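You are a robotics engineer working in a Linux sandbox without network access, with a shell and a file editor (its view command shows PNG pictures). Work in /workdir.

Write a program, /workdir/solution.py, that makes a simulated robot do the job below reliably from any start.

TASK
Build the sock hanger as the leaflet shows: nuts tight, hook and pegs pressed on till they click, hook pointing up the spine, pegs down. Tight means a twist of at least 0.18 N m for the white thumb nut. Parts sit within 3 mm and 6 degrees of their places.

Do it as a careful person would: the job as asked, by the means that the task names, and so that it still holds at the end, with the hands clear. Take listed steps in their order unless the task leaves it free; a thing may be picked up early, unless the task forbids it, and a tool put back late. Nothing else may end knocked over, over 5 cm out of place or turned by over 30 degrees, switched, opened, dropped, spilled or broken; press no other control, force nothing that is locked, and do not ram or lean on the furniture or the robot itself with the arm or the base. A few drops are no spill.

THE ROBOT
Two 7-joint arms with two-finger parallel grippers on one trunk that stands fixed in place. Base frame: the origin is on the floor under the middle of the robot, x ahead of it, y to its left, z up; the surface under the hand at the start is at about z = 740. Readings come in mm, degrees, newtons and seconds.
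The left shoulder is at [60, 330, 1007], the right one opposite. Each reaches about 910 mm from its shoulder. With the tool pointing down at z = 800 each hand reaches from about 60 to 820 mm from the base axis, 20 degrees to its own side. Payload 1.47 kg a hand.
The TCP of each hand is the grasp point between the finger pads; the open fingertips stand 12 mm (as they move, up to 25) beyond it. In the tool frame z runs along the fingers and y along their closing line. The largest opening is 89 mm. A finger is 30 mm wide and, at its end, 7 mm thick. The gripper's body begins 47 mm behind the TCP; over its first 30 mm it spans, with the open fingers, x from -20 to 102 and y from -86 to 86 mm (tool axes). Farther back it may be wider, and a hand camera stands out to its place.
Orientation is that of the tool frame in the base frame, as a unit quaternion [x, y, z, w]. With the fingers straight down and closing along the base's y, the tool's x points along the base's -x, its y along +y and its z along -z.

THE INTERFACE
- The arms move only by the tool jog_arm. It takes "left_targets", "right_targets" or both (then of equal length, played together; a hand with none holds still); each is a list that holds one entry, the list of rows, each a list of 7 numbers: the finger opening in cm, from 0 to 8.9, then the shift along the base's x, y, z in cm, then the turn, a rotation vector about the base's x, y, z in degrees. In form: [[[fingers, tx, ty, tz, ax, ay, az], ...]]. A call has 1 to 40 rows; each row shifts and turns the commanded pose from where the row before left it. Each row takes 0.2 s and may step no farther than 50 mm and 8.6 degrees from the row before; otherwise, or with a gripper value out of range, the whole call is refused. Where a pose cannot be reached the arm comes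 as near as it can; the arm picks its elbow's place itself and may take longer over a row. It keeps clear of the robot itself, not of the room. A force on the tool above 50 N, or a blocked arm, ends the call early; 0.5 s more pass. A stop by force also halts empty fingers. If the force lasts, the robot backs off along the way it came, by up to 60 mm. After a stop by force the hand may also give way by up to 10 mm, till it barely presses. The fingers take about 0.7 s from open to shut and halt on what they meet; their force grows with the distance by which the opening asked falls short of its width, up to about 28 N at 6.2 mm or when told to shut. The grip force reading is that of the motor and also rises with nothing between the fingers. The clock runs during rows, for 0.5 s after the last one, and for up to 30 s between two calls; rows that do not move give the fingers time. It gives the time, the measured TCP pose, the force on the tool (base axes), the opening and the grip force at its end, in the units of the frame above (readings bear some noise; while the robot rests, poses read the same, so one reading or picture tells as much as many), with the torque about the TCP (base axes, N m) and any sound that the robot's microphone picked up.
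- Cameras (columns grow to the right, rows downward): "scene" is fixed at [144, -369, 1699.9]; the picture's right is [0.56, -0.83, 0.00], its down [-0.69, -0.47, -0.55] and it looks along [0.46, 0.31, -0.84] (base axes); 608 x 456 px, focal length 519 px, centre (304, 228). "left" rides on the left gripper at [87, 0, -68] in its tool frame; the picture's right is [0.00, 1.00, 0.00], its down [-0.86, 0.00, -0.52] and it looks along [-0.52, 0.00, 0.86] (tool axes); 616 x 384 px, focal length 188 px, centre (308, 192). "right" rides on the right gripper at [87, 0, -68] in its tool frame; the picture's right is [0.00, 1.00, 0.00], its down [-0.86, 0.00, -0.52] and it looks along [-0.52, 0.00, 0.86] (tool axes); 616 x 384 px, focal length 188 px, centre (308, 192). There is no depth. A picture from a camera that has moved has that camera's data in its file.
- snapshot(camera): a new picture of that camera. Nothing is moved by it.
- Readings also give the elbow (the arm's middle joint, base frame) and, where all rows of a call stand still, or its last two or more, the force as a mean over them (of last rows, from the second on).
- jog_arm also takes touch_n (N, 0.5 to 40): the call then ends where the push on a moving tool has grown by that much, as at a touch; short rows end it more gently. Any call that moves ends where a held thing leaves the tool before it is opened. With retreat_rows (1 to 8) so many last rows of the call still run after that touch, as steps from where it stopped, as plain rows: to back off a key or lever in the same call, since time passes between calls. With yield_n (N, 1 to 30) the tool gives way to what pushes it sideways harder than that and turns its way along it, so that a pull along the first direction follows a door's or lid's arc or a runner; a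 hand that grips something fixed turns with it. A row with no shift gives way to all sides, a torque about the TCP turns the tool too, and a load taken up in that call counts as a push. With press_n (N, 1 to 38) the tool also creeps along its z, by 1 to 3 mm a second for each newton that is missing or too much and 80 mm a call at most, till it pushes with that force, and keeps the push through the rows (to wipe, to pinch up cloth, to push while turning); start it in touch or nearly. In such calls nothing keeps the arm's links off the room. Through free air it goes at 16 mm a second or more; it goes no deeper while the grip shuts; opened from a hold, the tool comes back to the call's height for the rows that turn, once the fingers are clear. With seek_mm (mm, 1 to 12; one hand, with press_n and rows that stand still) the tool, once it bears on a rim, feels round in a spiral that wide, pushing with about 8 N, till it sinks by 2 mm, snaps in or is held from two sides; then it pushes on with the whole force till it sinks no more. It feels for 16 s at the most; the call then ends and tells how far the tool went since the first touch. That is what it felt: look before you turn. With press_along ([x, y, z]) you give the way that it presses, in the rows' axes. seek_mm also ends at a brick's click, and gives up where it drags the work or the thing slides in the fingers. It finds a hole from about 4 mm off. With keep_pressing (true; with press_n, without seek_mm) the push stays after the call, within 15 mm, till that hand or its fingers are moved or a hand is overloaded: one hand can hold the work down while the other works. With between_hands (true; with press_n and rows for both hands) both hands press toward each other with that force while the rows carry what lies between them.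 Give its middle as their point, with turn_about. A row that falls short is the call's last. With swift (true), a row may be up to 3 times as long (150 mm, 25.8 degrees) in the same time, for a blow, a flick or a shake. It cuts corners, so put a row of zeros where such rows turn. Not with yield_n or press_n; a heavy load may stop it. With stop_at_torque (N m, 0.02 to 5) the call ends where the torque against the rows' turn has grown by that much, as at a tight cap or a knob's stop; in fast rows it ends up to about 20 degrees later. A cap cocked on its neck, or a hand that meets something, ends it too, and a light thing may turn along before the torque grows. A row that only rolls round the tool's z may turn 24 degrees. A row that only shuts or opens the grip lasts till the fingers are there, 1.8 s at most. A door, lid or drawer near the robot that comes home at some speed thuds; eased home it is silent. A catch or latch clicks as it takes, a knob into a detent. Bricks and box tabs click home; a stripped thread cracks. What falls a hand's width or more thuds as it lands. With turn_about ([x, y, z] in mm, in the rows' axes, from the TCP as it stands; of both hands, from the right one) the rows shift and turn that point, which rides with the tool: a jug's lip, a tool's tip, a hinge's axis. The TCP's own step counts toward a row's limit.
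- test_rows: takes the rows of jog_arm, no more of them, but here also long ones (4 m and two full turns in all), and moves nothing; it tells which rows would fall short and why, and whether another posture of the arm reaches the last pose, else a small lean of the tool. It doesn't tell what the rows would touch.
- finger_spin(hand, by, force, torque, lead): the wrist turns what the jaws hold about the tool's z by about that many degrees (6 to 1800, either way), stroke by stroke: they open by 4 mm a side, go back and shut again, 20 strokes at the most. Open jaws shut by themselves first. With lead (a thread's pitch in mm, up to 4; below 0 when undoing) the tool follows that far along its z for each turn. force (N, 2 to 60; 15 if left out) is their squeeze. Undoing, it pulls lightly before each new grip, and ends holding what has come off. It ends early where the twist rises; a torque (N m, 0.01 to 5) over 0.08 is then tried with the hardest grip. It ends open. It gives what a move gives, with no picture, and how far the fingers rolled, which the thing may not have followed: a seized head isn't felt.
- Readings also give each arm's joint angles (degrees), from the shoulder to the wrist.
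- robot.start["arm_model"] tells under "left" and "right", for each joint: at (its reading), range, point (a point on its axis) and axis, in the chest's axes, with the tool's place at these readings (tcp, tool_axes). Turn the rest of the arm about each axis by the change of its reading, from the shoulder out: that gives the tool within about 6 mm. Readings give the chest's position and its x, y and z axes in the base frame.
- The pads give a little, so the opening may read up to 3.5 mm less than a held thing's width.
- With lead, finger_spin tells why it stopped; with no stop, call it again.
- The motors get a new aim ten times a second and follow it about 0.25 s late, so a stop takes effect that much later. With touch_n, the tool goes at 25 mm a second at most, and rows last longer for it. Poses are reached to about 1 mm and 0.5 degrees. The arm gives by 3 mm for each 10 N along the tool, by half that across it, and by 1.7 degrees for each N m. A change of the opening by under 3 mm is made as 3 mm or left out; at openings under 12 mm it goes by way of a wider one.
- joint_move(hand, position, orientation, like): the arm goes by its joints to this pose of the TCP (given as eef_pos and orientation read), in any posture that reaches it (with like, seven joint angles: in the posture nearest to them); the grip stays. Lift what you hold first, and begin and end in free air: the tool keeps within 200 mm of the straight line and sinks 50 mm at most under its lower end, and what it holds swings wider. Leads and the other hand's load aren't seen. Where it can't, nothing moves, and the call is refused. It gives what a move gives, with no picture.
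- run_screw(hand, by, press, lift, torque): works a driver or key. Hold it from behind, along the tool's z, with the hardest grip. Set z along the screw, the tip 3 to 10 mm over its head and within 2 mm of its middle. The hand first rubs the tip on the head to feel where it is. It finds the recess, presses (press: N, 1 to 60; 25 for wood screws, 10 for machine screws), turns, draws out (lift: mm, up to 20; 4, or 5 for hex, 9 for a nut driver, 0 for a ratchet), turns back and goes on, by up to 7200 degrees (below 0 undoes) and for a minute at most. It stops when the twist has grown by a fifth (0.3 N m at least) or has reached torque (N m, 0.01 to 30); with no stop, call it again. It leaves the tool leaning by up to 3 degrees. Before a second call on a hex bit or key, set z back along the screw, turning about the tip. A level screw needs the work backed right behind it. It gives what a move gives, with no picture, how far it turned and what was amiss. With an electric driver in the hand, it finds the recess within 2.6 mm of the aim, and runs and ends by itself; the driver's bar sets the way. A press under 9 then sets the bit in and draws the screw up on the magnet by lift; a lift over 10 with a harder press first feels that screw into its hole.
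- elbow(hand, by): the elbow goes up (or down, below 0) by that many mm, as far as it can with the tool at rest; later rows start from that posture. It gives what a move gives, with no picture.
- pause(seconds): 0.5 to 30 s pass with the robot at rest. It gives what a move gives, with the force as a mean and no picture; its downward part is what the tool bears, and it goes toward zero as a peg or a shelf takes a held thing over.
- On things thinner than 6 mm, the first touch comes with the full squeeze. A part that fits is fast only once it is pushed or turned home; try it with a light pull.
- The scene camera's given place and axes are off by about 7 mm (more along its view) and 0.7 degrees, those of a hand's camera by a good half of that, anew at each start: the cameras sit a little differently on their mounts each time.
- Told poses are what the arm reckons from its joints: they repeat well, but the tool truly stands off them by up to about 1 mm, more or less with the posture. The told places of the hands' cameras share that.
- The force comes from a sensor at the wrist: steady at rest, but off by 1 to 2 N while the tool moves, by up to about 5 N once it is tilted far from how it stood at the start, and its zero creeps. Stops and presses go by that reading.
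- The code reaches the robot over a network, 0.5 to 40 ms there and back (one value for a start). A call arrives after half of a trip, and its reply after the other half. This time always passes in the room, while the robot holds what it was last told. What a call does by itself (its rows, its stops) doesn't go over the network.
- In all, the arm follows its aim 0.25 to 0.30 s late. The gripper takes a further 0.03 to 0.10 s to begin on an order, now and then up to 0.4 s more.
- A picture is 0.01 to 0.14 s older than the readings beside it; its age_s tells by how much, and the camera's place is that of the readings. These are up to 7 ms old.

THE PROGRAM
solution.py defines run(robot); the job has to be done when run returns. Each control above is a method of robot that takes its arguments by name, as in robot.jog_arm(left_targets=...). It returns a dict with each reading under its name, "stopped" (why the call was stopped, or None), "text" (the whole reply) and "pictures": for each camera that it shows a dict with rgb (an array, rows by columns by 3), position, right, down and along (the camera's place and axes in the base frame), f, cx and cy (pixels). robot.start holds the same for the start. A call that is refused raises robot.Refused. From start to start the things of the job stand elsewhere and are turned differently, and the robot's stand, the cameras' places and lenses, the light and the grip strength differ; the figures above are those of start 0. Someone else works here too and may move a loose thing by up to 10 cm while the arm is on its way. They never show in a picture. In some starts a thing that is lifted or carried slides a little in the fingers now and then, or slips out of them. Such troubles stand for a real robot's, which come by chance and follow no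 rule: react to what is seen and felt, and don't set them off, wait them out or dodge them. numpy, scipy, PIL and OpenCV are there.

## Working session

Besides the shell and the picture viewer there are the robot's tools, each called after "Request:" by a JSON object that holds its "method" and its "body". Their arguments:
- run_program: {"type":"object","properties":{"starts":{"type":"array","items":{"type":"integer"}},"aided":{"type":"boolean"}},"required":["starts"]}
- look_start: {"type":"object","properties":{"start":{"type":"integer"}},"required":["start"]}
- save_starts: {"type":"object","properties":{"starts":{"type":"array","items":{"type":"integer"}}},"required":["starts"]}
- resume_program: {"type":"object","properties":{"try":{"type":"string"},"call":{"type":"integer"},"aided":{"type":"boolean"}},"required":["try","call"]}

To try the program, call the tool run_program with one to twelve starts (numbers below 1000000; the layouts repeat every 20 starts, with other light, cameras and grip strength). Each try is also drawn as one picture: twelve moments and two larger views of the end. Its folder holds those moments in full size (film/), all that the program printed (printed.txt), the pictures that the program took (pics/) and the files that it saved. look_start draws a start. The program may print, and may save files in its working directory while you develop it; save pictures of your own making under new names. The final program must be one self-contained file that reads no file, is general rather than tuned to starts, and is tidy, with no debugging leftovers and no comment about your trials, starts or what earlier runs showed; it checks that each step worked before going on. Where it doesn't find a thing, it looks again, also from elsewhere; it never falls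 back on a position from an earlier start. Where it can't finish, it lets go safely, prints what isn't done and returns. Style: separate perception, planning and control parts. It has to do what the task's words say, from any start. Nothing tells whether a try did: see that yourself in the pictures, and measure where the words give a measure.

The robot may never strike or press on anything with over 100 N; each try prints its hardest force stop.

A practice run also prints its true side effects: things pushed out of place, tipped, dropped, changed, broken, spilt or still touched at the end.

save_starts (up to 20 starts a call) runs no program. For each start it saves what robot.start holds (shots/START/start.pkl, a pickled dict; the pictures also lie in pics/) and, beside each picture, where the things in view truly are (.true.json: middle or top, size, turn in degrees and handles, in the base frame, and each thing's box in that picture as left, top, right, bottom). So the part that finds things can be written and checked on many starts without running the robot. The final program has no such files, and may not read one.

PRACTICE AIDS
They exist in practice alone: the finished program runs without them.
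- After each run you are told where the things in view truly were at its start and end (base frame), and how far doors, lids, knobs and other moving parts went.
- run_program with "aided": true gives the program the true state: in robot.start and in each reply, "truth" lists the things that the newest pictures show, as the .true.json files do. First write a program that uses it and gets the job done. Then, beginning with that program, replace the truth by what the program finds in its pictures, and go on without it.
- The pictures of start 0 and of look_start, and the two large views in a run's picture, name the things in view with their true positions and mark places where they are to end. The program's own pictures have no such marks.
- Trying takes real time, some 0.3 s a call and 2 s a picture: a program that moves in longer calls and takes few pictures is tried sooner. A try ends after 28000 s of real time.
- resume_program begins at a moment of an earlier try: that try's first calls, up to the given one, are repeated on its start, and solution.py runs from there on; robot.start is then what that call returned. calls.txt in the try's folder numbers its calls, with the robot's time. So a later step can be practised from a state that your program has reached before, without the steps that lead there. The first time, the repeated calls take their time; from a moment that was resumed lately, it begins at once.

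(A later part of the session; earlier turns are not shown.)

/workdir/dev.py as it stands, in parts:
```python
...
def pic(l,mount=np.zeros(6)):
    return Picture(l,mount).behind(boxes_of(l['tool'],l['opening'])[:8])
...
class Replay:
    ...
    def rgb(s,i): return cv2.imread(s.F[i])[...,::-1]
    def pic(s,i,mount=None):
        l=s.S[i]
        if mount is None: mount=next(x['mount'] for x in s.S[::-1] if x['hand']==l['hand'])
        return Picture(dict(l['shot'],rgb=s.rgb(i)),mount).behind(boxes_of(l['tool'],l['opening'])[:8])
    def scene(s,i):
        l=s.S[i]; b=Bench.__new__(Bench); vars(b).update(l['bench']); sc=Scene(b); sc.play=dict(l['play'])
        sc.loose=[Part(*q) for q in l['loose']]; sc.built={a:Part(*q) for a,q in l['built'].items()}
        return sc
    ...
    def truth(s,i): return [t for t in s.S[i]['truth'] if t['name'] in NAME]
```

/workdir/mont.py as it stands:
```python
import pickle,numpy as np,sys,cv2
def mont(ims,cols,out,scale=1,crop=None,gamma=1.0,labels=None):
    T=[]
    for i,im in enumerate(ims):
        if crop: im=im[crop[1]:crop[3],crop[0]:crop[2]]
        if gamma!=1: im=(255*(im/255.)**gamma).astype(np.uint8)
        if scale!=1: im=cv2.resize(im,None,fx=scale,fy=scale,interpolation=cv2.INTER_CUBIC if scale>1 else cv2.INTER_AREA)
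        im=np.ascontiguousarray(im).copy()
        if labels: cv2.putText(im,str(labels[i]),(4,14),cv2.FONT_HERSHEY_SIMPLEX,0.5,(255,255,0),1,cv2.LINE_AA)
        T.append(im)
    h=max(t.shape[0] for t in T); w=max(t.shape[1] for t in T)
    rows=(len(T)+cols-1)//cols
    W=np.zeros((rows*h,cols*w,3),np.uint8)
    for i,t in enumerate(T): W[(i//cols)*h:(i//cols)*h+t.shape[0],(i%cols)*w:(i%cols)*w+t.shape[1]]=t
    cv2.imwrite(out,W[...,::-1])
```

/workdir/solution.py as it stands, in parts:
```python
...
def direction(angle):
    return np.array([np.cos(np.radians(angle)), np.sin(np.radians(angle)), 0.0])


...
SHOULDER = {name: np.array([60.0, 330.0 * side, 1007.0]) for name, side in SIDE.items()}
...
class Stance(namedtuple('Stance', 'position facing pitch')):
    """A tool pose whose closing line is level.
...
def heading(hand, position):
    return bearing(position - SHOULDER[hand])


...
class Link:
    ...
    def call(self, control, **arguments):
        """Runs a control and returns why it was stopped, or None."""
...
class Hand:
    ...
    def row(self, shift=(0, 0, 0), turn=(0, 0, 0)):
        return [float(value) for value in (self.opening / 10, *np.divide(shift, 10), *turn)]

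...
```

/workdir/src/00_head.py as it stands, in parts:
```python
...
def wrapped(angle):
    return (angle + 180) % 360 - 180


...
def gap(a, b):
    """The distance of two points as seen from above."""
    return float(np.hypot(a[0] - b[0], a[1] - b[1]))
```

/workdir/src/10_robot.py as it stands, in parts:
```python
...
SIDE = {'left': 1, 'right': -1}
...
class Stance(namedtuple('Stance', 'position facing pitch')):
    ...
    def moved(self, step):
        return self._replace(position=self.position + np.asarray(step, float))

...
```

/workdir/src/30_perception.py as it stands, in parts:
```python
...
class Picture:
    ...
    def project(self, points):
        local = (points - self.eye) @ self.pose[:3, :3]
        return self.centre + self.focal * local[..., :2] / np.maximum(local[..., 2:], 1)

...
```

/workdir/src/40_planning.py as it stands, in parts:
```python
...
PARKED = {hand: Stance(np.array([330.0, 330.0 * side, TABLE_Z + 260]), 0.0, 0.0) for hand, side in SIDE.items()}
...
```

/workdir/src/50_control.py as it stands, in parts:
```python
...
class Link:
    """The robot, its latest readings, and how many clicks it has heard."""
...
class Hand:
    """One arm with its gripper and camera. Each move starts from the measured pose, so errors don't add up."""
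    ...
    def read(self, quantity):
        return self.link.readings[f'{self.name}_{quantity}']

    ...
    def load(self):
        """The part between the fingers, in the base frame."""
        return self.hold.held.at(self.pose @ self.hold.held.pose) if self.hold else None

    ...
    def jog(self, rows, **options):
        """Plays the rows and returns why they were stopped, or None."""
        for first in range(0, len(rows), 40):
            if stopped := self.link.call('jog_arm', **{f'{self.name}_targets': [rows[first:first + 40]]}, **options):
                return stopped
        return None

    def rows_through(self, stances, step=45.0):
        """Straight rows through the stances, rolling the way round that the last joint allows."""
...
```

```bash
cd /workdir; n=$(grep -n "search_for ( nut" runs/016_start15/trace.txt | head -1 | cut -d: -f1); sed -n "$((n+6)),$((n+110))p" runs/016_start15/trace.txt | grep -v "elbow left" | cut -c1-175
```

```text
  454.6     #171 picture 41 left
  454.6     scene  +<nut [521,71,759] y3 t0> err[-0.5,-2.3,0.6,0.0]tt180
  454.6   < search_for  -> None 
  454.6   = next_part ( nut of the short bar [556.0,0.0,750.6,-90.0] ) -> (<nut [521,71,759] y3 t0> [583.9,0.5,764.6,-89.3]) 
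  454.6   > take ( <nut [521,71,759] y3 t0> [583.9,0.5,764.6,-89.3])
  457.7     #172 jog_arm left 8  [521.8,71.0,826.7] F [0.2,0.0,-0.4] w 39.9    
  457.7     #173 picture 42 left
  457.7     scene  frame[-0.3,-3.3,-0.1] err[-0.4,-3.1,0.1,1.6]tt0 play[-1.9,-0.3]
  457.7     > examine ( <nut [524,71,759] y-180 t0> )
  457.7       > look_at ( [523.86,71.26,759.45] )
  463.0         #174 jog_arm left 19  [507.0,150.9,825.5] F [0.2,-0.3,-0.4] w 0.0    
  463.0         #175 picture 43 left
  463.0       < look_at  ->  
  463.0       > look_at ( [526.76,72.98,759.45] )
  466.4         #176 jog_arm left 11  [541.2,152.7,825.7] F [0.1,0.0,-0.4] w 0.0    
  466.4         #177 picture 44 left
  466.4       < look_at  ->  
  466.4       = find_attitude ( <nut [523,70,765] y177 t43> (  )) -> True merit0.98
  466.4     < examine  -> None <nut [523,70,765] y177 t43> err[0.7,-2.7,6.1,0.0]tt180 agr0.35
  470.9     #178 jog_arm left 12  [524.7,69.2,834.5] F [0.2,-0.2,-0.6] w 39.9    
  470.9     #179 picture 45 left
  470.9     scene  frame[0.1,0.2,-0.1] err[-0.4,-2.9,0.1,1.6]tt0 play[-1.8,-0.2]
  470.9     > examine ( <nut [523,70,765] y177 t43> )
  470.9     < examine  -> None <nut [522,70,765] y177 t43> err[0.2,-2.8,6.1,0.0]tt180 agr0.34
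  470.9     > grasp (left <hold left g6 [523.6,70.1,789.0]f-3p15 c8.3 relay>)
  473.0       #180 jog_arm left 2  [523.1,71.1,810.2] F [0.7,-0.2,-0.4] w 39.9    
  474.8         #181 jog_arm left 6 {'touch_n': 4} [523.8,69.3,789.0] F [0.5,-0.2,-0.5] w 39.9    
  474.8       = feel_toward (left [523.6,70.1,789.0]f-3p15) -> -0.01 
  475.7       #182 jog_arm left 1  [523.7,69.2,791.7] F [0.1,0.2,2.4] w 17.8    
  476.7       #183 jog_arm left 1  [523.9,69.2,789.6] F [0.4,-0.1,-0.4] w 40.9    
  476.7     ! grasp the fingers did not close on the part
  476.7   ! take the fingers did not close on the part
  476.7 ! build the fingers did not close on the part
  476.7 > recover ()
  477.9   #184 jog_arm left 3  [523.8,69.6,835.7] F [0.4,0.0,-0.7] w 40.9    
  477.9   #185 picture 46 left
  477.9   scene  frame[-0.0,-0.0,-0.0] err[-0.4,-2.9,0.1,1.5]tt0 play[-1.8,-0.1]
  477.9 < recover  -> None 
  477.9 > build ( nut of the short bar)
  477.9   = next_part ( nut of the short bar [556.0,0.0,750.6,-90.0] ) -> (<nut [522,70,765] y177 t43> [583.6,-2.7,764.6,-89.5]) 
  477.9   > take ( <nut [522,70,765] y177 t43> [583.6,-2.7,764.6,-89.5])
  480.9     #186 jog_arm left 5  [518.8,69.7,836.4] F [0.5,-0.2,-0.8] w 40.9    
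  480.9     #187 picture 47 left
  480.9     scene  frame[0.1,0.1,-0.2] err[-0.3,-2.8,0.1,1.3]tt0 play[-1.7,0.1]
  480.9     > examine ( <nut [522,70,765] y177 t43> )
  480.9       > look_at ( [522.35,70.21,764.99] )
  486.4         #188 jog_arm left 20  [510.3,150.3,824.8] F [0.3,-0.4,-0.5] w 0.0    
  486.4         #189 picture 48 left
  486.4       < look_at  ->  
  486.4       > look_at ( [523.23,68.85,764.99] )
  490.4         #190 jog_arm left 15  [492.6,143.4,824.2] F [0.2,0.0,-0.4] w 0.0    
  490.4         #191 picture 49 left
  490.4       < look_at  ->  
  490.4       = find_attitude ( <nut [521,67,760] y-177 t48> (  )) -> True merit1.08
  490.4     < examine  -> None <nut [521,67,760] y-177 t48> err[-1.0,-1.6,1.2,0.0]tt180 agr0.47
  494.7     #192 jog_arm left 11  [517.8,67.8,831.6] F [0.5,-0.1,-0.4] w 39.9    
  494.7     #193 picture 50 left
  494.7     scene  frame[0.1,-0.1,-0.1] err[-0.3,-2.9,0.1,1.2]tt0 play[-1.6,0.2]
  494.7     > examine ( <nut [521,67,760] y-177 t48> )
  494.7     < examine  -> None <nut [521,68,760] y-176 t48> err[-0.8,-1.3,1.2,0.0]tt180 agr0.46
  494.7     > grasp (left <hold left g5 [518.0,68.0,785.1]f-6p30 c8.6 relay>)
  496.8       #194 jog_arm left 2  [518.5,68.1,806.9] F [0.4,0.1,-0.9] w 39.9    
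  498.6         #195 jog_arm left 6 {'touch_n': 4} [517.8,67.9,785.6] F [0.5,-0.3,-0.5] w 39.9    
  498.6       = feel_toward (left [518.0,68.0,785.1]f-6p30) -> 0.50 
  499.8       #196 jog_arm left 1  [517.9,68.3,785.3] F [0.6,-0.2,-0.6] w 28.0    
  500.9       #197 jog_arm left 3  [517.4,68.6,830.9] F [0.6,-0.2,-0.7] w 28.0    
  500.9     < grasp  -> None 
  500.9   < take  -> left 
  500.9   > lay_down ( left [583.55,-2.70,764.65])
  500.9     = resting_place ( <nut [521,68,805] y-176 t48> <hold left g5 [518.0,68.0,785.1]f-6p30 c8.6 relay> [556.0,0.0,750.6,-90.0] [583.55,-2.70,764.65]) -> [569.4,173.3,77
  504.2     #198 jog_arm left 13  [569.6,172.5,825.9] F [0.4,-0.1,-0.3] w 27.6    
  504.2     > set_down (left [569.4,173.3,779.2]f30p-18)
  505.2       #199 jog_arm left 2  [569.0,173.5,786.0] F [0.6,0.1,-0.5] w 27.6    
  506.4         #200 jog_arm left 7 {'touch_n': 2.5} [570.0,173.4,786.1] F [0.5,-0.1,-0.3] w 27.6  stopped in row 3 (left hand): the force on the tool changed by as much as wa
  506.4       = feel_toward (left [569.4,173.3,776.2]f30p-18) -> 9.85 
  506.4     < set_down  -> 6.85 
  507.3     #201 jog_arm left 1  [570.0,173.3,786.0] F [0.5,-0.1,-0.3] w 40.2    
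  508.5     #202 jog_arm left 3  [569.2,173.9,832.1] F [0.5,-0.2,-0.4] w 40.2    
  508.5   < lay_down  -> None 
  508.5   = next_part ( nut of the short bar [556.0,0.0,750.6,-90.0] ) -> (<nut [556,165,759] y-135 t0> [583.7,-2.8,764.6,-89.8]) 
  508.5   > take ( <nut [556,165,759] y-135 t0> [583.7,-2.8,764.6,-89.8])
  511.3     #203 jog_arm left 10  [556.2,165.6,826.8] F [0.5,0.0,-0.4] w 40.2    
  511.3     #204 picture 51 left
  511.3     > examine ( <nut [545,150,759] y46 t0> )
  511.3       > look_at ( [544.61,150.30,759.45] )
  515.5         #205 jog_arm left 16  [506.9,221.5,825.3] F [0.3,0.1,-0.4] w 0.0    
  515.5         #206 picture 52 left
  515.5       < look_at  ->  
  515.5       > look_at ( [545.35,154.95,759.45] )
  516.7         #207 jog_arm left 2  [506.5,225.7,825.3] F [0.4,0.1,-0.4] w 0.0    
  516.7         #208 picture 53 left
  516.7       < look_at  ->  
  516.7       = find_attitude ( <nut [546,155,763] y-113 t43> (  )) -> True merit1.03
  516.7     < examine  -> None <nut [546,155,763] y-113 t43> err[1.0,-1.8,3.7,0.0]tt180 agr0.38
  522.1     #209 jog_arm left 16  [541.4,146.7,828.7] F [0.4,0.0,-0.4] w 39.9    
  522.1     #210 picture 54 left
  522.1     scene  frame[-0.2,0.3,-0.1] err[-0.5,-2.6,0.1,1.1]tt0 play[-1.5,0.2]
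  522.1     > examine ( <nut [546,155,763] y-113 t43> )
  522.1     < examine  -> None <nut [545,156,763] y-109 t43> err[0.2,-1.0,3.7,0.0]tt180 agr0.32
  522.1     > grasp (left <hold left g6 [542.0,146.9,783.6]f-109p0 c6.4 relay>)
  524.5       #211 jog_arm left 2  [541.9,146.9,805.7] F [0.4,-0.1,-0.4] w 39.9    
  526.3         #212 jog_arm left 6 {'touch_n': 4} [542.3,146.5,783.6] F [0.5,-0.2,-0.7] w 39.9    
  526.3       = feel_toward (left [542.0,146.9,783.6]f-109p0) -> 0.05 
  527.2       #213 jog_arm left 1  [542.3,146.5,783.6] F [0.4,-0.2,-0.7] w 27.6    
  528.4       #214 jog_arm left 3  [541.6,146.9,829.5] F [0.4,0.2,-0.6] w 27.6    
```

```bash
cd /workdir; python3 - <<'E'
from dev import *
R=Replay('016_start15')
ims=[]
for i in (33,42,43,44,48,49,52,53):
    t=min((t for t in R.truth(i) if 'nut' in t['name']),key=lambda t:gap(t['centre'],R.S[i]['tool'][:3,3]) + (0 if t['tilt']>0 or i==33 else 500))
    p=R.pic(i); u=p.project(np.array(t['centre'],float)).astype(int); print(i,t)
    ims.append(R.rgb(i)[max(u[1]-45,0):u[1]+45,max(u[0]-50,0):u[0]+50])
mont(ims,4,'v/a.png',scale=3)
E
n=$(grep -n "falls short" runs/016_start15/trace.txt | head -1 | cut -d: -f1); sed -n "$((n-32)),$((n+16))p" runs/016_start15/trace.txt | grep -v "elbow left" | cut -c1-175
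```

```text
33 {'name': 'white thumb nut', 'centre': [555.0, 165.0, 759.0], 'size': [28.0, 27.0, 18.0], 'yaw': -117.0, 'tilt': 0, 'foot_top_z': [750.0, 768.0]}
42 {'name': 'white thumb nut', 'centre': [522.0, 73.0, 759.0], 'size': [28.0, 27.0, 18.0], 'yaw': 84.0, 'tilt': 180, 'foot_top_z': [750.0, 768.0]}
43 {'name': 'white thumb nut', 'centre': [522.0, 73.0, 759.0], 'size': [28.0, 27.0, 18.0], 'yaw': 84.0, 'tilt': 180, 'foot_top_z': [750.0, 768.0]}
44 {'name': 'white thumb nut', 'centre': [522.0, 73.0, 759.0], 'size': [28.0, 27.0, 18.0], 'yaw': 84.0, 'tilt': 180, 'foot_top_z': [750.0, 768.0]}
48 {'name': 'white thumb nut', 'centre': [522.0, 69.0, 759.0], 'size': [28.0, 27.0, 18.0], 'yaw': 85.0, 'tilt': 180, 'foot_top_z': [750.0, 768.0]}
49 {'name': 'white thumb nut', 'centre': [522.0, 69.0, 759.0], 'size': [28.0, 27.0, 18.0], 'yaw': 85.0, 'tilt': 180, 'foot_top_z': [750.0, 768.0]}
52 {'name': 'white thumb nut', 'centre': [545.0, 157.0, 759.0], 'size': [28.0, 27.0, 18.0], 'yaw': 132.0, 'tilt': 180, 'foot_top_z': [750.0, 768.0]}
53 {'name': 'white thumb nut', 'centre': [545.0, 157.0, 759.0], 'size': [28.0, 27.0, 18.0], 'yaw': 132.0, 'tilt': 180, 'foot_top_z': [750.0, 768.0]}
  592.7     > examine ( <nut [550,150,764] y82 t51> )
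  592.7     < examine  -> None <nut [549,150,764] y83 t51> err[0.3,-3.2,5.5,0.0]tt180 agr0.39
  592.7     > grasp (left <hold left g6 [550.4,159.5,785.2]f83p0 c6.3 relay>)
  594.5       #252 jog_arm left 2  [550.6,159.6,806.9] F [0.4,0.0,-0.2] w 39.9    
  596.3         #253 jog_arm left 6 {'touch_n': 4} [550.7,159.7,785.6] F [0.1,-0.2,-0.2] w 39.9    
  596.3       = feel_toward (left [550.4,159.5,785.2]f83p0) -> 0.41 
  597.2       #254 jog_arm left 1  [550.7,159.7,785.8] F [-0.1,-0.1,0.4] w 28.0    
  598.4       #255 jog_arm left 3  [550.2,159.7,832.1] F [0.2,0.0,-0.4] w 28.0    
  598.4     < grasp  -> None 
  598.4   < take  -> left 
  598.4   > lay_down ( left [583.50,-2.56,764.65])
  598.4     = resting_place ( <nut [549,150,811] y83 t51> <hold left g6 [550.4,159.5,785.2]f83p0 c6.3 relay> [556.0,0.0,750.6,-90.0] [583.50,-2.56,764.65]) -> [562.8,172.2,780
  603.3     #256 jog_arm left 21  [563.1,172.4,825.8] F [0.8,-0.1,-0.7] w 28.0    
  604.6     > set_down (left [562.8,172.2,780.7]f-45p51)
  605.6       #258 jog_arm left 2  [563.5,172.5,789.0] F [1.6,0.7,1.1] w 23.4    
  606.6         #259 jog_arm left 8 {'touch_n': 2.5} [563.2,172.4,788.9] F [1.3,0.3,0.4] w 23.4  stopped in row 2 (left hand): the force on the tool changed by as much as was 
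  606.6       = feel_toward (left [562.8,172.2,777.7]f-45p51) -> 11.16 
  606.6     < set_down  -> 8.16 
  607.6     #260 jog_arm left 1  [563.3,172.4,789.1] F [0.7,0.0,-0.7] w 40.2    
  608.7     #261 jog_arm left 3  [562.6,172.5,834.8] F [0.7,-0.1,-0.8] w 40.2    
  608.7   < lay_down  -> None 
  608.7   = next_part ( nut of the short bar [556.0,0.0,750.6,-90.0] ) -> (<nut [570,165,759] y-45 t0> [583.5,-2.6,764.6,-89.9]) 
  608.7   > take ( <nut [570,165,759] y-45 t0> [583.5,-2.6,764.6,-89.9])
  611.6     #262 jog_arm left 10  [570.6,163.9,827.8] F [0.4,-0.1,-0.2] w 40.2    
  611.6     #263 picture 66 left
  611.6     scene  frame[-0.0,-0.1,0.1] err[-0.5,-2.7,0.1,1.2]tt0 play[-1.5,0.2]
  611.6     > examine ( <nut [578,145,759] y-49 t0> )
  611.6       > look_at ( [578.11,145.01,759.45] )
  613.9         #264 jog_arm left 7  [527.0,133.8,826.5] F [0.0,0.1,0.3] w 0.0    
  614.6         #265 jog_arm left 3  [523.6,131.8,826.0] F [-0.2,-0.1,0.1] w 0.0    
  615.4         #266 jog_arm left 3  [520.5,131.3,825.1] F [0.2,0.0,-0.2] w 0.0    
  615.4       ! look_at the left hand falls short
  615.4     ! examine the left hand falls short
  615.4   ! take the left hand falls short
  615.4 ! build the left hand falls short
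  615.4 > recover ()
  615.4   #267 picture 67 left
  615.4   scene  frame[-0.0,-0.1,-0.3] err[-0.5,-2.8,0.1,1.0]tt0 play[-1.5,0.4]
  615.4 < recover  -> None 
  615.4 > build ( nut of the short bar)
  615.4   = next_part ( nut of the short bar [556.0,0.0,750.6,-90.0] ) -> (<nut [581,145,759] y-54 t0> [583.5,-2.8,764.6,-90.0]) 
  615.4   > take ( <nut [581,145,759] y-54 t0> [583.5,-2.8,764.6,-90.0])
  624.4     #268 jog_arm left 37  [581.8,144.6,825.5] F [0.2,-0.2,-0.1] w 39.9    
  624.4     #269 picture 68 left
  624.4     > examine ( <nut [581,145,759] y-54 t0> )
  624.4       > look_at ( [581.34,145.03,759.45] )
  631.4         #270 jog_arm left 38  [517.5,118.4,826.2] F [0.3,-0.1,-0.1] w 0.0    
  632.3         #271 jog_arm left 7  [514.5,119.0,825.2] F [0.2,0.0,-0.1] w 0.0    
```

View /workdir/v/a.png

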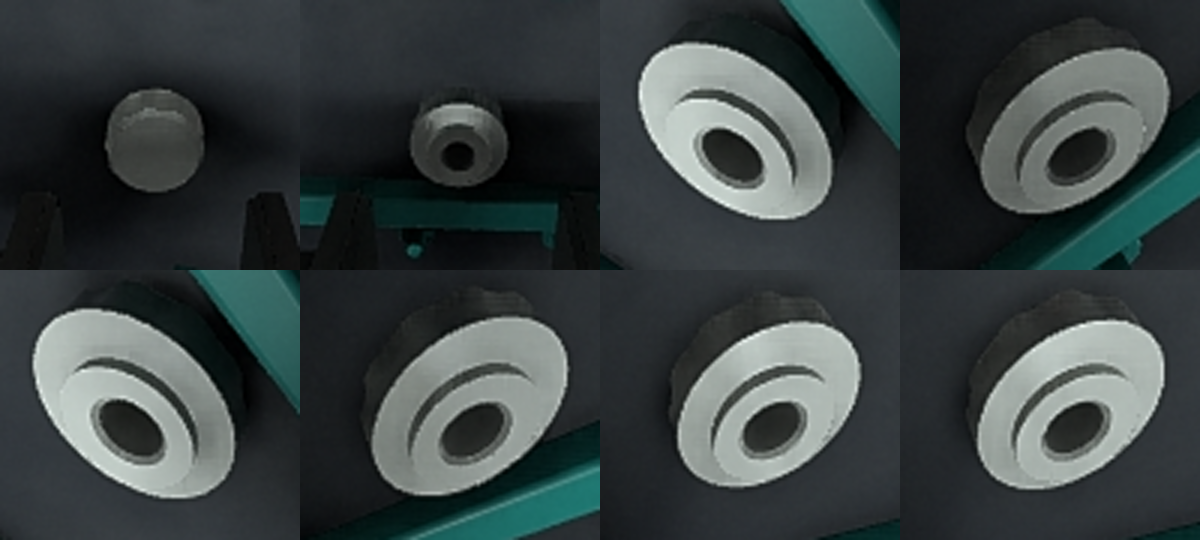

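```bash
cd /workdir; cat src/00_head.py src/10_robot.py src/20_parts.py src/30_perception.py src/40_planning.py src/50_control.py > solution.py; cat >> solution.py <<'E'

def run(robot):
    import pickle
    link=Link.__new__(Link); link.robot=robot; link.readings=dict(robot.start); link.clicks=0
    H={}
    for n in SIDE:
        h=Hand.__new__(Hand); h.link=link; h.name=n; h.opening=0; h.hold=None; h.roll_sign=-1; H[n]=h
    r=H['right']; LOG=[]
    def show(h,tag,st=None):
        s=h.stance
        LOG.append((h.name,tag,h.pose,h.read('joint angles'),h.read('elbow'),st))
        print(h.name[0],tag,np.round(s.position).astype(int).tolist(),round(wrapped(s.facing)),round(s.pitch),'q',np.round(h.read('joint angles')).astype(int).tolist(),'E',np.round(h.read('elbow')).astype(int).tolist(),(st or '')[:70])
    show(r,'start')
    s0=r.stance
    rows=r.rows_through([PARKED['right']])
    print(np.round(rows[0],1))
    try:
        t=robot.test_rows(right_targets=[rows]); print(t['text'][:400])
    except Exception as e: print(e)
    st=r.jog(r.rows_through([s0.moved((-100,0,20))],step=15)); show(r,'slow',st)
    st=r.jog(r.rows_through([s0],step=15)); show(r,'back',st)
    st=r.jog(r.rows_through([s0.moved((-100,0,20))],step=45)); show(r,'fast',st)
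    st=r.jog(r.rows_through([s0],step=15)); show(r,'back',st)
    st=r.jog(r.rows_through([PARKED['right']],step=25)); show(r,'park25',st)
    st=r.jog(r.rows_through([PARKED['right']],step=25)); show(r,'park25',st)
    l=H['left']; l.roll_sign=-1
    pickle.dump(LOG,open('log.pkl','wb'))
E
python3 -c "
import pickle,numpy as np
s=pickle.load(open('shots/4/start.pkl','rb'))
for n in ('left','right'):
    m=s['arm_model'][n]; print(n,-np.sign(np.dot(m['axis'][6], np.array(m['tool_axes'])[2])))
"
```

```text
left 1.0
right -1.0
```

```bash
cd /workdir; python3 - <<'E'
s=open('solution.py').read()
s=s.replace("    l=H['left']; l.roll_sign=-1\n","""    l=H['left']; l.roll_sign=1
    def up(h):
        link.call('elbow',hand=h.name,by=100)
    for pos in ((560,150,870),):
        pos=np.array(pos,float); hd=heading('left',pos)
        for swing in (0,30,-30,60,-60,90,-90,125,-125):
            st=l.jog(l.rows_through([Stance(pos,hd+swing,0.)])+[l.row()]); show(l,f'sw{swing} p0',st)
            up(l); show(l,'   up')
            for p in (30,60,0,-25,0):
                st=l.jog(l.rows_through([Stance(pos,hd+swing,float(p))])+[l.row()]); show(l,f'   p{p}',st)
                if p==60: up(l); show(l,'   up')
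""")
open('solution.py','w').write(s)
E
python3 -c "import solution"
```

```text
(no output)
```

Request:
{"method": "resume_program", "body": {"try": "016_start4", "call": 68}}

```text
start 4: the program ran to its end; ended at 261 s after 79 calls; force stops 0; side effects: none; picture: runs/017_start4/film.png
truly, at the start (base frame, mm): white hanger spine middle [597.0, 296.0, 763.0], turned -28.0 degrees; short teal bar middle [522.0, 524.0, 757.0], turned 10.0 degrees; long teal bar middle [613.0, 432.0, 757.0], turned 1.0 degrees; white thumb nut middle [514.0, 84.0, 759.0], turned 128.0 degrees; pink hanger peg middle [802.0, -119.0, 750.0], turned 78.0 degrees; pink hanger peg middle [536.0, -239.0, 754.0], turned -2.0 degrees; pink hanger peg middle [723.0, -78.0, 756.0], turned -8.0 degrees; pink hanger peg middle [727.0, -192.0, 756.0], turned -89.0 degrees; white thumb nut middle [730.0, 149.0, 759.0], turned -119.0 degrees; pink hanger peg middle [645.0, -19.0, 756.0], turned -69.0 degrees; pink hanger peg middle [566.0, -133.0, 756.0], turned -12.0 degrees; pink hanger peg middle [726.0, -288.0, 746.0], turned 107.0 degrees; pink hanger peg middle [468.0, -162.0, 756.0], turned 100.0 degrees; pink hanger peg middle [504.0, -29.0, 756.0], turned -82.0 degrees; pink hanger peg middle [634.0, -209.0, 756.0], turned 12.0 degrees; white hanger hook middle [746.0, 266.0, 758.0], turned -120.0 degrees
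truly, at the end (base frame, mm): white hanger spine middle [597.0, 296.0, 763.0], turned -28.0 degrees; short teal bar middle [522.0, 524.0, 757.0], turned 10.0 degrees; long teal bar middle [613.0, 432.0, 757.0], turned 1.0 degrees; white thumb nut middle [514.0, 84.0, 759.0], turned 128.0 degrees; pink hanger peg middle [802.0, -119.0, 750.0], turned 78.0 degrees; pink hanger peg middle [536.0, -239.0, 754.0], turned -2.0 degrees; pink hanger peg middle [723.0, -78.0, 756.0], turned -8.0 degrees; pink hanger peg middle [727.0, -192.0, 756.0], turned -89.0 degrees; white thumb nut middle [730.0, 149.0, 759.0], turned -119.0 degrees; pink hanger peg middle [645.0, -19.0, 756.0], turned -69.0 degrees; pink hanger peg middle [566.0, -133.0, 756.0], turned -12.0 degrees; pink hanger peg middle [726.0, -288.0, 746.0], turned 107.0 degrees; pink hanger peg middle [468.0, -162.0, 756.0], turned 100.0 degrees; pink hanger peg middle [504.0, -29.0, 756.0], turned -82.0 degrees; pink hanger peg middle [634.0, -209.0, 756.0], turned 12.0 degrees; white hanger hook middle [746.0, 266.0, 758.0], turned -120.0 degrees
 -15, 56, 108] E [162, 189, 1248] 
l    p60 [560, 150, 870] 70 60 q [76, 44, -44, 101, -30, 69, 123] E [151, 116, 1193] 
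l    up [560, 150, 870] 70 60 q [48, 35, -9, 99, -51, 81, 135] E [207, 179, 1217] 
l    p0 [560, 151, 870] 70 0 q [18, 18, 2, 111, -1, 51, 91] E [191, 285, 1270] 
l    p-25 [560, 149, 870] 70 -25 q [5, 21, 7, 108, 26, 58, 65] E [212, 311, 1262] 
l    p0 [560, 150, 870] 70 0 q [18, 18, 2, 111, 0, 52, 90] E [192, 285, 1270] 
l sw-90 p0 [560, 150, 870] -110 0 q [-6, 20, 28, 111, -12, 52, -82] E [203, 320, 1268] 
l    up [560, 150, 870] -110 0 q [-6, 20, 28, 111, -12, 52, -82] E [203, 320, 1268] 
l    p30 [560, 149, 870] -110 30 q [-23, 27, 36, 108, 17, 56, -109] E [228, 367, 1250] 
l    p60 [560, 151, 870] -110 60 q [-34, 42, 42, 100, 32, 70, -124] E [266, 430, 1197] 
l    up [560, 150, 870] -110 60 q [-20, 37, 22, 99, 44, 76, -131] E [268, 383, 1213] 
l    p0 [560, 150, 870] -110 0 q [9, 18, 12, 111, -4, 52, -87] E [197, 298, 1270] 
l    p-25 [560, 150, 869] -110 -25 q [23, 21, 7, 108, -32, 60, -62] E [199, 264, 1262] 
l    p0 [560, 150, 871] -110 0 q [9, 18, 12, 111, -5, 51, -87] E [196, 298, 1270] 
l sw125 p0 [561, 150, 870] 105 0 q [36, 19, -18, 111, 7, 52, 120] E [183, 259, 1269] 
l    up [561, 150, 870] 105 0 q [36, 19, -18, 111, 7, 52, 120] E [183, 259, 1269] 
l    p30 [559, 150, 870] 105 30 q [45, 35, -21, 88, -10, 79, 134] E [221, 195, 1218] 
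l    p60 [561, 150, 870] 105 60 q [48, 62, -25, 55, -20, 110, 133] E [263, 135, 1104] 
l    up [560, 150, 870] 105 60 q [42, 60, -12, 55, -29, 112, 138] E [275, 151, 1109] 
l    p0 [560, 150, 870] 105 0 q [20, 18, 0, 111, 0, 51, 125] E [191, 283, 1270] 
l    p-25 [560, 150, 870] 105 -25 q [7, 13, 7, 123, 35, 37, 92] E [173, 310, 1282] 
l    p0 [560, 150, 869] 105 0 q [19, 18, 0, 111, 0, 51, 125] E [191, 283, 1270] 
l sw-125 p0 [560, 150, 870] -144 0 q [-13, 22, 36, 110, -16, 53, -114] E [211, 333, 1263] 
l    up [560, 150, 870] -144 0 q [5, 18, 16, 111, -6, 52, -120] E [199, 303, 1269] 
l    p30 [560, 150, 870] -145 30 q [-4, 35, 20, 87, 11, 80, -135] E [270, 328, 1218] 
l    p60 [561, 150, 870] -145 60 q [-8, 61, 23, 55, 21, 110, -133] E [340, 349, 1105] 
l    up [561, 150, 870] -145 60 q [-8, 61, 23, 55, 21, 110, -133] E [340, 349, 1105] 
l    p0 [559, 150, 870] -145 0 q [4, 18, 16, 111, -6, 51, -121] E [198, 304, 1270] 
l    p-25 [561, 150, 870] -145 -25 q [16, 13, 10, 122, -39, 40, -90] E [169, 289, 1281] 
l    p0 [559, 150, 869] -145 0 q [5, 18, 16, 111, -6, 51, -120] E [198, 304, 1269]
```

```bash
cd /workdir; head -52 runs/017_start4/printed.txt | cut -c1-200
```

```text
r start [745, -262, 832] 107 0 q [-13, 59, 37, 58, -33, 72, -88] E [333, -361, 1122] 
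[ 0.  -3.  -0.5  1.2  0.  -0.  -7.6]
every row is in reach
r slow [731, -257, 833] 107 0 q [-15, 55, 38, 65, -33, 69, -86] E [324, -369, 1139] stopped in row 3 (right hand): the arm was blocked; the commanded pose
r back [745, -263, 832] 107 0 q [-13, 59, 37, 58, -33, 72, -88] E [333, -361, 1122] 
r fast [727, -257, 836] 107 0 q [-16, 55, 38, 66, -32, 69, -86] E [322, -370, 1143] stopped in row 3 (right hand): the arm was blocked; the commanded pose
r back [744, -262, 829] 107 0 q [-13, 59, 37, 58, -32, 72, -88] E [333, -361, 1121] 
r park25 [736, -260, 830] 106 0 q [-14, 57, 37, 63, -32, 70, -86] E [327, -367, 1133] stopped in row 2 (right hand): the arm was blocked; the commanded pose
r park25 [720, -257, 835] 102 0 q [-16, 53, 37, 69, -31, 68, -81] E [317, -372, 1151] stopped in row 3 (right hand): the arm was blocked; the commanded pose
l sw0 p0 [561, 150, 870] -20 0 q [-7, 20, 30, 110, -12, 53, 9] E [208, 323, 1265] 
l    up [560, 150, 870] -20 0 q [-7, 20, 30, 110, -12, 53, 9] E [207, 323, 1266] 
l    p30 [560, 150, 870] -20 30 q [-6, 8, 23, 139, -23, 3, 18] E [153, 320, 1290] 
l    p60 [561, 150, 870] -20 60 q [61, 31, -47, 149, -15, -55, 28] E [182, 190, 1240] 
l    up [561, 150, 870] -20 60 q [43, 24, -26, 150, -8, -53, 13] E [196, 236, 1254] 
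l    p0 [560, 150, 870] -20 0 q [-4, 20, 26, 111, -11, 52, 7] E [204, 316, 1267] 
l    p-25 [560, 150, 870] -20 -25 q [4, 41, 23, 76, -12, 91, 8] E [286, 293, 1197] 
l    p0 [559, 150, 870] -20 0 q [-3, 20, 25, 111, -10, 52, 7] E [203, 316, 1267] 
l sw30 p0 [561, 150, 871] 10 0 q [1, 19, 20, 111, -8, 52, 36] E [201, 309, 1268] 
l    up [561, 150, 870] 10 0 q [1, 19, 20, 111, -8, 52, 36] E [201, 309, 1268] 
l    p30 [560, 150, 870] 10 30 q [12, 9, 9, 132, -52, 21, 77] E [152, 302, 1289] 
l    p60 [560, 150, 870] 10 60 q [22, 9, 6, 137, -117, 38, 144] E [150, 287, 1288] 
l    up [560, 150, 870] 10 60 q [22, 9, 6, 137, -117, 38, 144] E [150, 287, 1288] 
l    p0 [560, 150, 870] 10 0 q [4, 18, 17, 111, -7, 52, 35] E [199, 304, 1269] 
l    p-25 [560, 149, 870] 10 -25 q [2, 37, 18, 82, 1, 85, 28] E [277, 305, 1210] 
l    p0 [560, 150, 870] 10 0 q [5, 18, 16, 111, -7, 51, 35] E [198, 303, 1269] 
l sw-30 p0 [560, 150, 870] -50 0 q [-2, 19, 24, 111, -10, 52, -23] E [203, 314, 1267] 
l    up [560, 150, 870] -50 0 q [-2, 19, 24, 111, -10, 52, -23] E [203, 314, 1267] 
l    p30 [560, 151, 870] -50 30 q [-26, 11, 45, 134, 32, 15, -63] E [161, 338, 1287] 
l    p60 [560, 150, 870] -50 60 q [-65, 76, 91, 141, 52, -31, -123] E [228, 564, 1081] 
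l    up [560, 150, 870] -50 60 q [-63, 52, 70, 147, -15, -23, -53] E [215, 522, 1174] 
l    p0 [561, 151, 870] -50 0 q [-21, 24, 45, 110, -20, 54, -16] E [217, 350, 1259] 
l    p-25 [559, 150, 870] -50 -25 q [0, 41, 36, 80, -30, 91, -10] E [286, 301, 1199] 
l    p0 [560, 150, 870] -50 0 q [-22, 25, 46, 110, -22, 54, -16] E [218, 353, 1258] 
l sw60 p0 [561, 149, 870] 40 0 q [-7, 20, 29, 110, -12, 53, 69] E [207, 322, 1266] 
l    up [561, 149, 870] 40 0 q [-7, 20, 29, 110, -12, 53, 68] E [207, 322, 1266] 
l    p30 [560, 151, 871] 40 30 q [9, 14, 21, 121, -50, 45, 104] E [177, 294, 1278] 
l    p60 [560, 149, 869] 40 60 q [23, 20, 17, 123, -82, 65, 138] E [190, 258, 1265] 
l    up [560, 149, 869] 40 60 q [23, 20, 17, 123, -82, 65, 138] E [190, 258, 1265] 
l    p0 [560, 150, 870] 40 0 q [-7, 20, 30, 110, -12, 52, 68] E [206, 323, 1266] 
l    p-25 [560, 150, 870] 40 -25 q [-14, 33, 33, 95, 4, 71, 54] E [257, 352, 1229] 
l    p0 [560, 150, 870] 41 0 q [-6, 20, 28, 110, -12, 52, 68] E [205, 321, 1267] 
l sw-60 p0 [560, 151, 870] -80 0 q [-25, 26, 50, 110, -24, 55, -44] E [221, 360, 1256] 
l    up [560, 151, 870] -80 0 q [-17, 23, 41, 110, -18, 53, -47] E [213, 342, 1262] 
l    p30 [560, 149, 870] -80 30 q [-44, 24, 59, 124, 14, 32, -80] E [195, 399, 1263] 
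l    p60 [560, 150, 871] -80 60 q [-65, 51, 73, 129, 28, 26, -108] E [207, 522, 1181] 
l    up [560, 150, 871] -80 60 q [0, 19, 0, 123, 78, 60, -137] E [206, 328, 1266] 
l    p0 [560, 151, 869] -80 0 q [28, 18, -9, 111, 4, 51, -63] E [187, 272, 1270] 
l    p-25 [560, 150, 871] -80 -25 q [37, 30, -12, 94, -15, 73, -47] E [218, 223, 1236] 
l    p0 [560, 150, 870] -80 0 q [27, 18, -7, 111, 3, 51, -62] E [187, 274, 1270] 
l sw90 p0 [560, 150, 869] 70 0 q [48, 20, -31, 111, 13, 52, 81] E [176, 241, 1266] 
l    up [560, 150, 870] 70 0 q [48, 20, -31, 111, 13, 52, 81] E [176, 241, 1266] 
l    p30 [560, 150, 870] 70 30 q [65, 28, -39, 108, -15, 56, 108] E [162, 189, 1248] 
```

```bash
cd /workdir; python3 - <<'E'
s=open('solution.py').read()
i=s.index("    show(r,'start')")
s=s[:i]+"""    show(r,'start')
    s0=r.stance; q0=list(r.read('joint angles'))
    l=H['left']; l.roll_sign=1
    def up(h,by=100):
        link.call('elbow',hand=h.name,by=by); show(h,f'  elbow{by}')
    up(r)
    st=r.jog(r.rows_through([s0.moved((-100,0,20))],step=45)); show(r,'fast',st); print(link.readings['text'][:600])
    st=r.jog(r.rows_through([PARKED['right']],step=25)); show(r,'park25',st)
    st=r.jog(r.rows_through([PARKED['right']],step=25)); show(r,'park25',st)
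    st=r.jog(r.rows_through([PARKED['right']],step=25)); show(r,'park25',st)
    pos=SHOULDER['left']+direction(15)*688; pos[2]=832
    s1=Stance(pos,15-101.,0.)
    st=l.jog(l.rows_through([s1.moved((-100,0,20)),s1])); show(l,'there',st)
    for by in (0,-15,-25,-30):
        if by: up(l,by)
        st=l.jog(l.rows_through([s1.moved((-100,-20,20))],step=45)); show(l,'fast',st)
        st=l.jog(l.rows_through([s1])); show(l,'there',st)
"""
open('solution.py','w').write(s)
E
python3 -c "import solution"
```

```text
(no output)
```

Request:
{"method": "resume_program", "body": {"try": "016_start4", "call": 68}}

```text
start 4: the program ran to its end; ended at 146 s after 17 calls; force stops 0; side effects: none; picture: runs/018_start4/film.png
truly, at the start (base frame, mm): white hanger spine middle [597.0, 296.0, 763.0], turned -28.0 degrees; short teal bar middle [522.0, 524.0, 757.0], turned 10.0 degrees; long teal bar middle [613.0, 432.0, 757.0], turned 1.0 degrees; white thumb nut middle [514.0, 84.0, 759.0], turned 128.0 degrees; pink hanger peg middle [802.0, -119.0, 750.0], turned 78.0 degrees; pink hanger peg middle [536.0, -239.0, 754.0], turned -2.0 degrees; pink hanger peg middle [723.0, -78.0, 756.0], turned -8.0 degrees; pink hanger peg middle [727.0, -192.0, 756.0], turned -89.0 degrees; white thumb nut middle [730.0, 149.0, 759.0], turned -119.0 degrees; pink hanger peg middle [645.0, -19.0, 756.0], turned -69.0 degrees; pink hanger peg middle [566.0, -133.0, 756.0], turned -12.0 degrees; pink hanger peg middle [726.0, -288.0, 746.0], turned 107.0 degrees; pink hanger peg middle [468.0, -162.0, 756.0], turned 100.0 degrees; pink hanger peg middle [504.0, -29.0, 756.0], turned -82.0 degrees; pink hanger peg middle [634.0, -209.0, 756.0],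 turned 12.0 degrees; white hanger hook middle [746.0, 266.0, 758.0], turned -120.0 degrees
truly, at the end (base frame, mm): white hanger spine middle [597.0, 296.0, 763.0], turned -28.0 degrees; short teal bar middle [522.0, 524.0, 757.0], turned 10.0 degrees; long teal bar middle [613.0, 432.0, 757.0], turned 1.0 degrees; white thumb nut middle [514.0, 84.0, 759.0], turned 128.0 degrees; pink hanger peg middle [802.0, -119.0, 750.0], turned 78.0 degrees; pink hanger peg middle [536.0, -239.0, 754.0], turned -2.0 degrees; pink hanger peg middle [723.0, -78.0, 756.0], turned -8.0 degrees; pink hanger peg middle [727.0, -192.0, 756.0], turned -89.0 degrees; white thumb nut middle [730.0, 149.0, 759.0], turned -119.0 degrees; pink hanger peg middle [645.0, -19.0, 756.0], turned -69.0 degrees; pink hanger peg middle [566.0, -133.0, 756.0], turned -12.0 degrees; pink hanger peg middle [726.0, -288.0, 746.0], turned 107.0 degrees; pink hanger peg middle [468.0, -162.0, 756.0], turned 100.0 degrees; pink hanger peg middle [504.0, -29.0, 756.0], turned -82.0 degrees; pink hanger peg middle [634.0, -209.0, 756.0], turned 12.0 degrees; white hanger hook middle [746.0, 266.0, 758.0], turned -120.0 degrees
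r start [745, -263, 832] 107 0 q [-13, 59, 37, 58, -33, 72, -88] E [333, -361, 1122] 
r   elbow100 [741, -256, 825] 107 0 q [-3, 55, 17, 59, -14, 69, -95] E [330, -328, 1133] 
r fast [649, -269, 859] 106 -1 q [-8, 30, 17, 96, -11, 55, -93] E [250, -341, 1236] 
t: 123.6
left_eef_pos: [329.9, 329.6, 1000.1]
left_orientation: [1.0, 0.002, -0.001, 0.0]
left_ft_force: [0.2, 0.0, 0.0]
left_torque: [0.0, 0.03, 0.01]
left_gripper_width: 0.0
left_grasp_force: 22.6
left_joint angles: [-17.0, -43.2, 13.1, 146.6, 9.2, 76.1, -9.4]
left_elbow: [-93.0, 271.1, 1256.1]
right_eef_pos: [649.1, -268.8, 859.3]
right_orientation: [0.6, 0.8, 0.003, 0.008]
right_ft_force: [0.2, -0.5, 0.2]
right_torque: [0.1, 0.0, 0.0]
right_gripper_width: 0.0
right_grasp_force: 22.4
right_joint angles: [-8.0, 30.0, 16.8, 96.0, -10.8, 54.7, -93.3]
right_elbow: [250.0, -341.1, 1236.0]
right 
r park25 [330, -331, 1001] 0 0 q [-15, -43, 12, 147, 8, 76, -9] E [-94, -277, 1256] 
r park25 [330, -331, 1000] 0 0 q [-15, -43, 12, 146, 8, 76, -9] E [-92, -277, 1257] 
r park25 [331, -329, 1000] 0 0 q [-15, -43, 12, 147, 8, 76, -8] E [-95, -277, 1256] 
l there [725, 508, 831] -86 0 q [-17, 54, 4, 59, -3, 68, -100] E [316, 405, 1139] 
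l fast [624, 489, 852] -86 0 q [-20, 29, 5, 98, -3, 54, -100] E [238, 389, 1239] 
l there [725, 507, 833] -86 0 q [-18, 54, 4, 59, -4, 68, -100] E [316, 406, 1139] 
l   elbow-15 [725, 508, 833] -86 0 q [-30, 56, 28, 59, -24, 70, -91] E [307, 442, 1131] 
l fast [624, 488, 851] -86 0 q [-43, 33, 33, 97, -22, 56, -88] E [223, 444, 1228] 
l there [725, 508, 833] -86 0 q [-29, 57, 28, 57, -25, 71, -91] E [309, 442, 1127] 
l   elbow-25 [725, 508, 832] -86 0 q [-38, 63, 47, 56, -42, 76, -84] E [303, 468, 1110] 
l fast [623, 489, 852] -86 0 q [-60, 44, 56, 95, -40, 63, -78] E [211, 501, 1198] 
l there [726, 507, 832] -86 0 q [-38, 63, 49, 56, -44, 76, -84] E [303, 469, 1107] 
l   elbow-30 [726, 508, 832] -86 0 q [-43, 71, 67, 55, -62, 84, -80] E [300, 489, 1082] 
l fast [624, 487, 852] -86 0 q [-68, 60, 76, 93, -60, 77, -68] E [206, 552, 1141] 
l there [725, 509, 833] -86 0 q [-43, 72, 68, 54, -62, 84, -80] E [301, 488, 1081]
```

```bash
cd /workdir; python3 - <<'E'
from dev import *
import json
ims=[]
for s,i in ((4,4),(1,4)):
    R=Replay(f'016_start{s}'); im=R.rgb(i).copy(); p=R.pic(i); b=R.scene(len(R.S)-1).bench
    ims.append(im)
    ims.append(cv2.imread(f'runs/016_start{s}/pics/000_right.png')[...,::-1])
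    print(s,R.S[i]['tool'][:3,3], b.table[np.argsort(b.table[:,0])[:3]])
mont(ims,2,'v/a.png',gamma=.7)
E
```

```text
4 [ 420.  -330.3  991.4] [[ -1.     0.     0.   396.  ]
 [ -1.    -0.01   0.   396.55]
 [ -0.89  -0.45   0.   170.39]]
1 [ 420.2 -330.   991.1] [[ -1.     0.     0.   351.  ]
 [ -1.    -0.01   0.   351.67]
 [ -1.     0.01   0.   346.24]]
```

View /workdir/v/a.png

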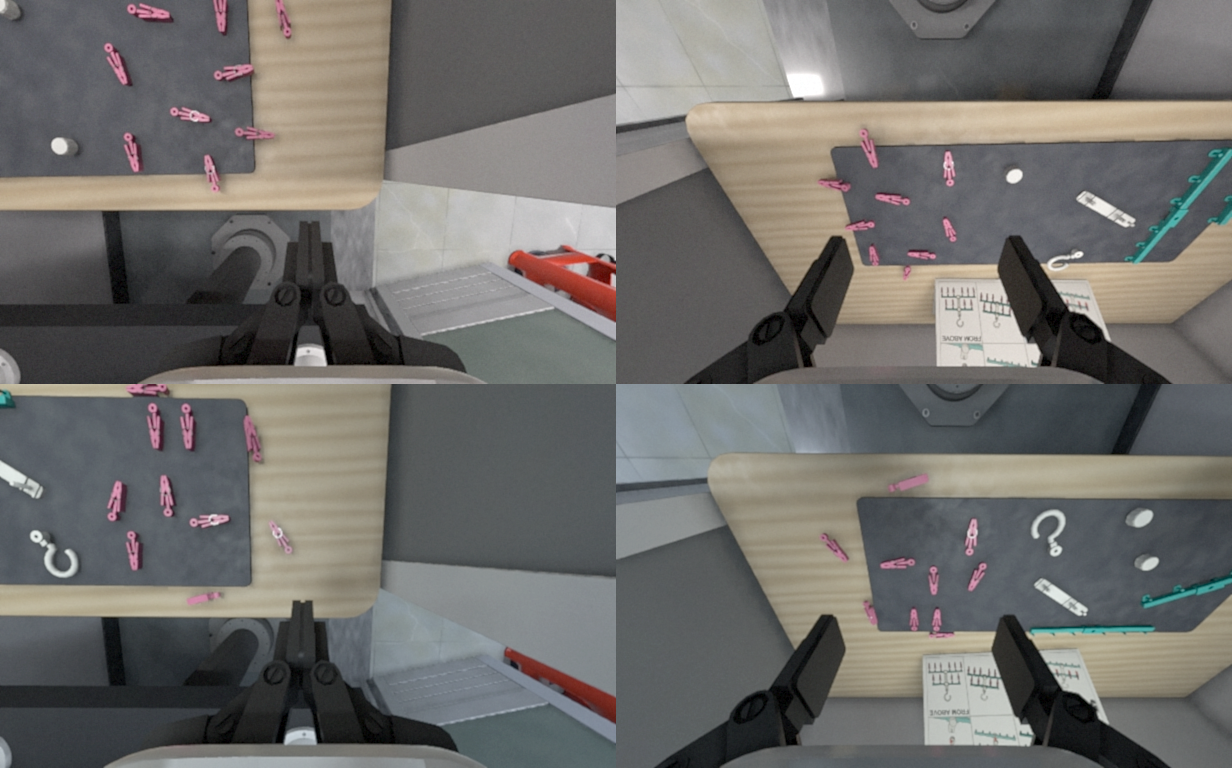

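```bash
cd /workdir; python3 - <<'E'
from dev import *
ims=[]
for s in (1,9,4,13):
    S=pickle.load(open(f'shots/{s}/start.pkl','rb')); P=S['pictures']['scene']; im=cv2.resize(P['rgb'],None,fx=1.0,fy=1.0)
    Rm=np.c_[P['right'],P['down'],P['along']]
    def pr(x):
        l=(np.array(x)-P['position'])@Rm; return tuple((np.array([P['cx'],P['cy']])+P['f']*l[:2]/l[2]).astype(int))
    for n in ('left','right'):
        m=S['arm_model'][n]; pts=np.array(m['point'])+S['chest position']; ax=np.array(m['axis'])
        E,W=pts[3],pts[5]
        for a,b in ((pts[0],E),(E,W),(W,pts[6])): cv2.line(im,pr(a),pr(b),(255,0,0),1)
        for t in (0,.25,.5,.75,1):
            c=E+t*(W-E)
            for o in (-150,-100,-50,50,100,150): cv2.circle(im,pr(c+o*ax[5]),2,(0,200,0) if o>0 else (0,0,255),-1)
    ims.append(im)
mont(ims,2,'v/a.png')
E
```

```text
(no output)
```

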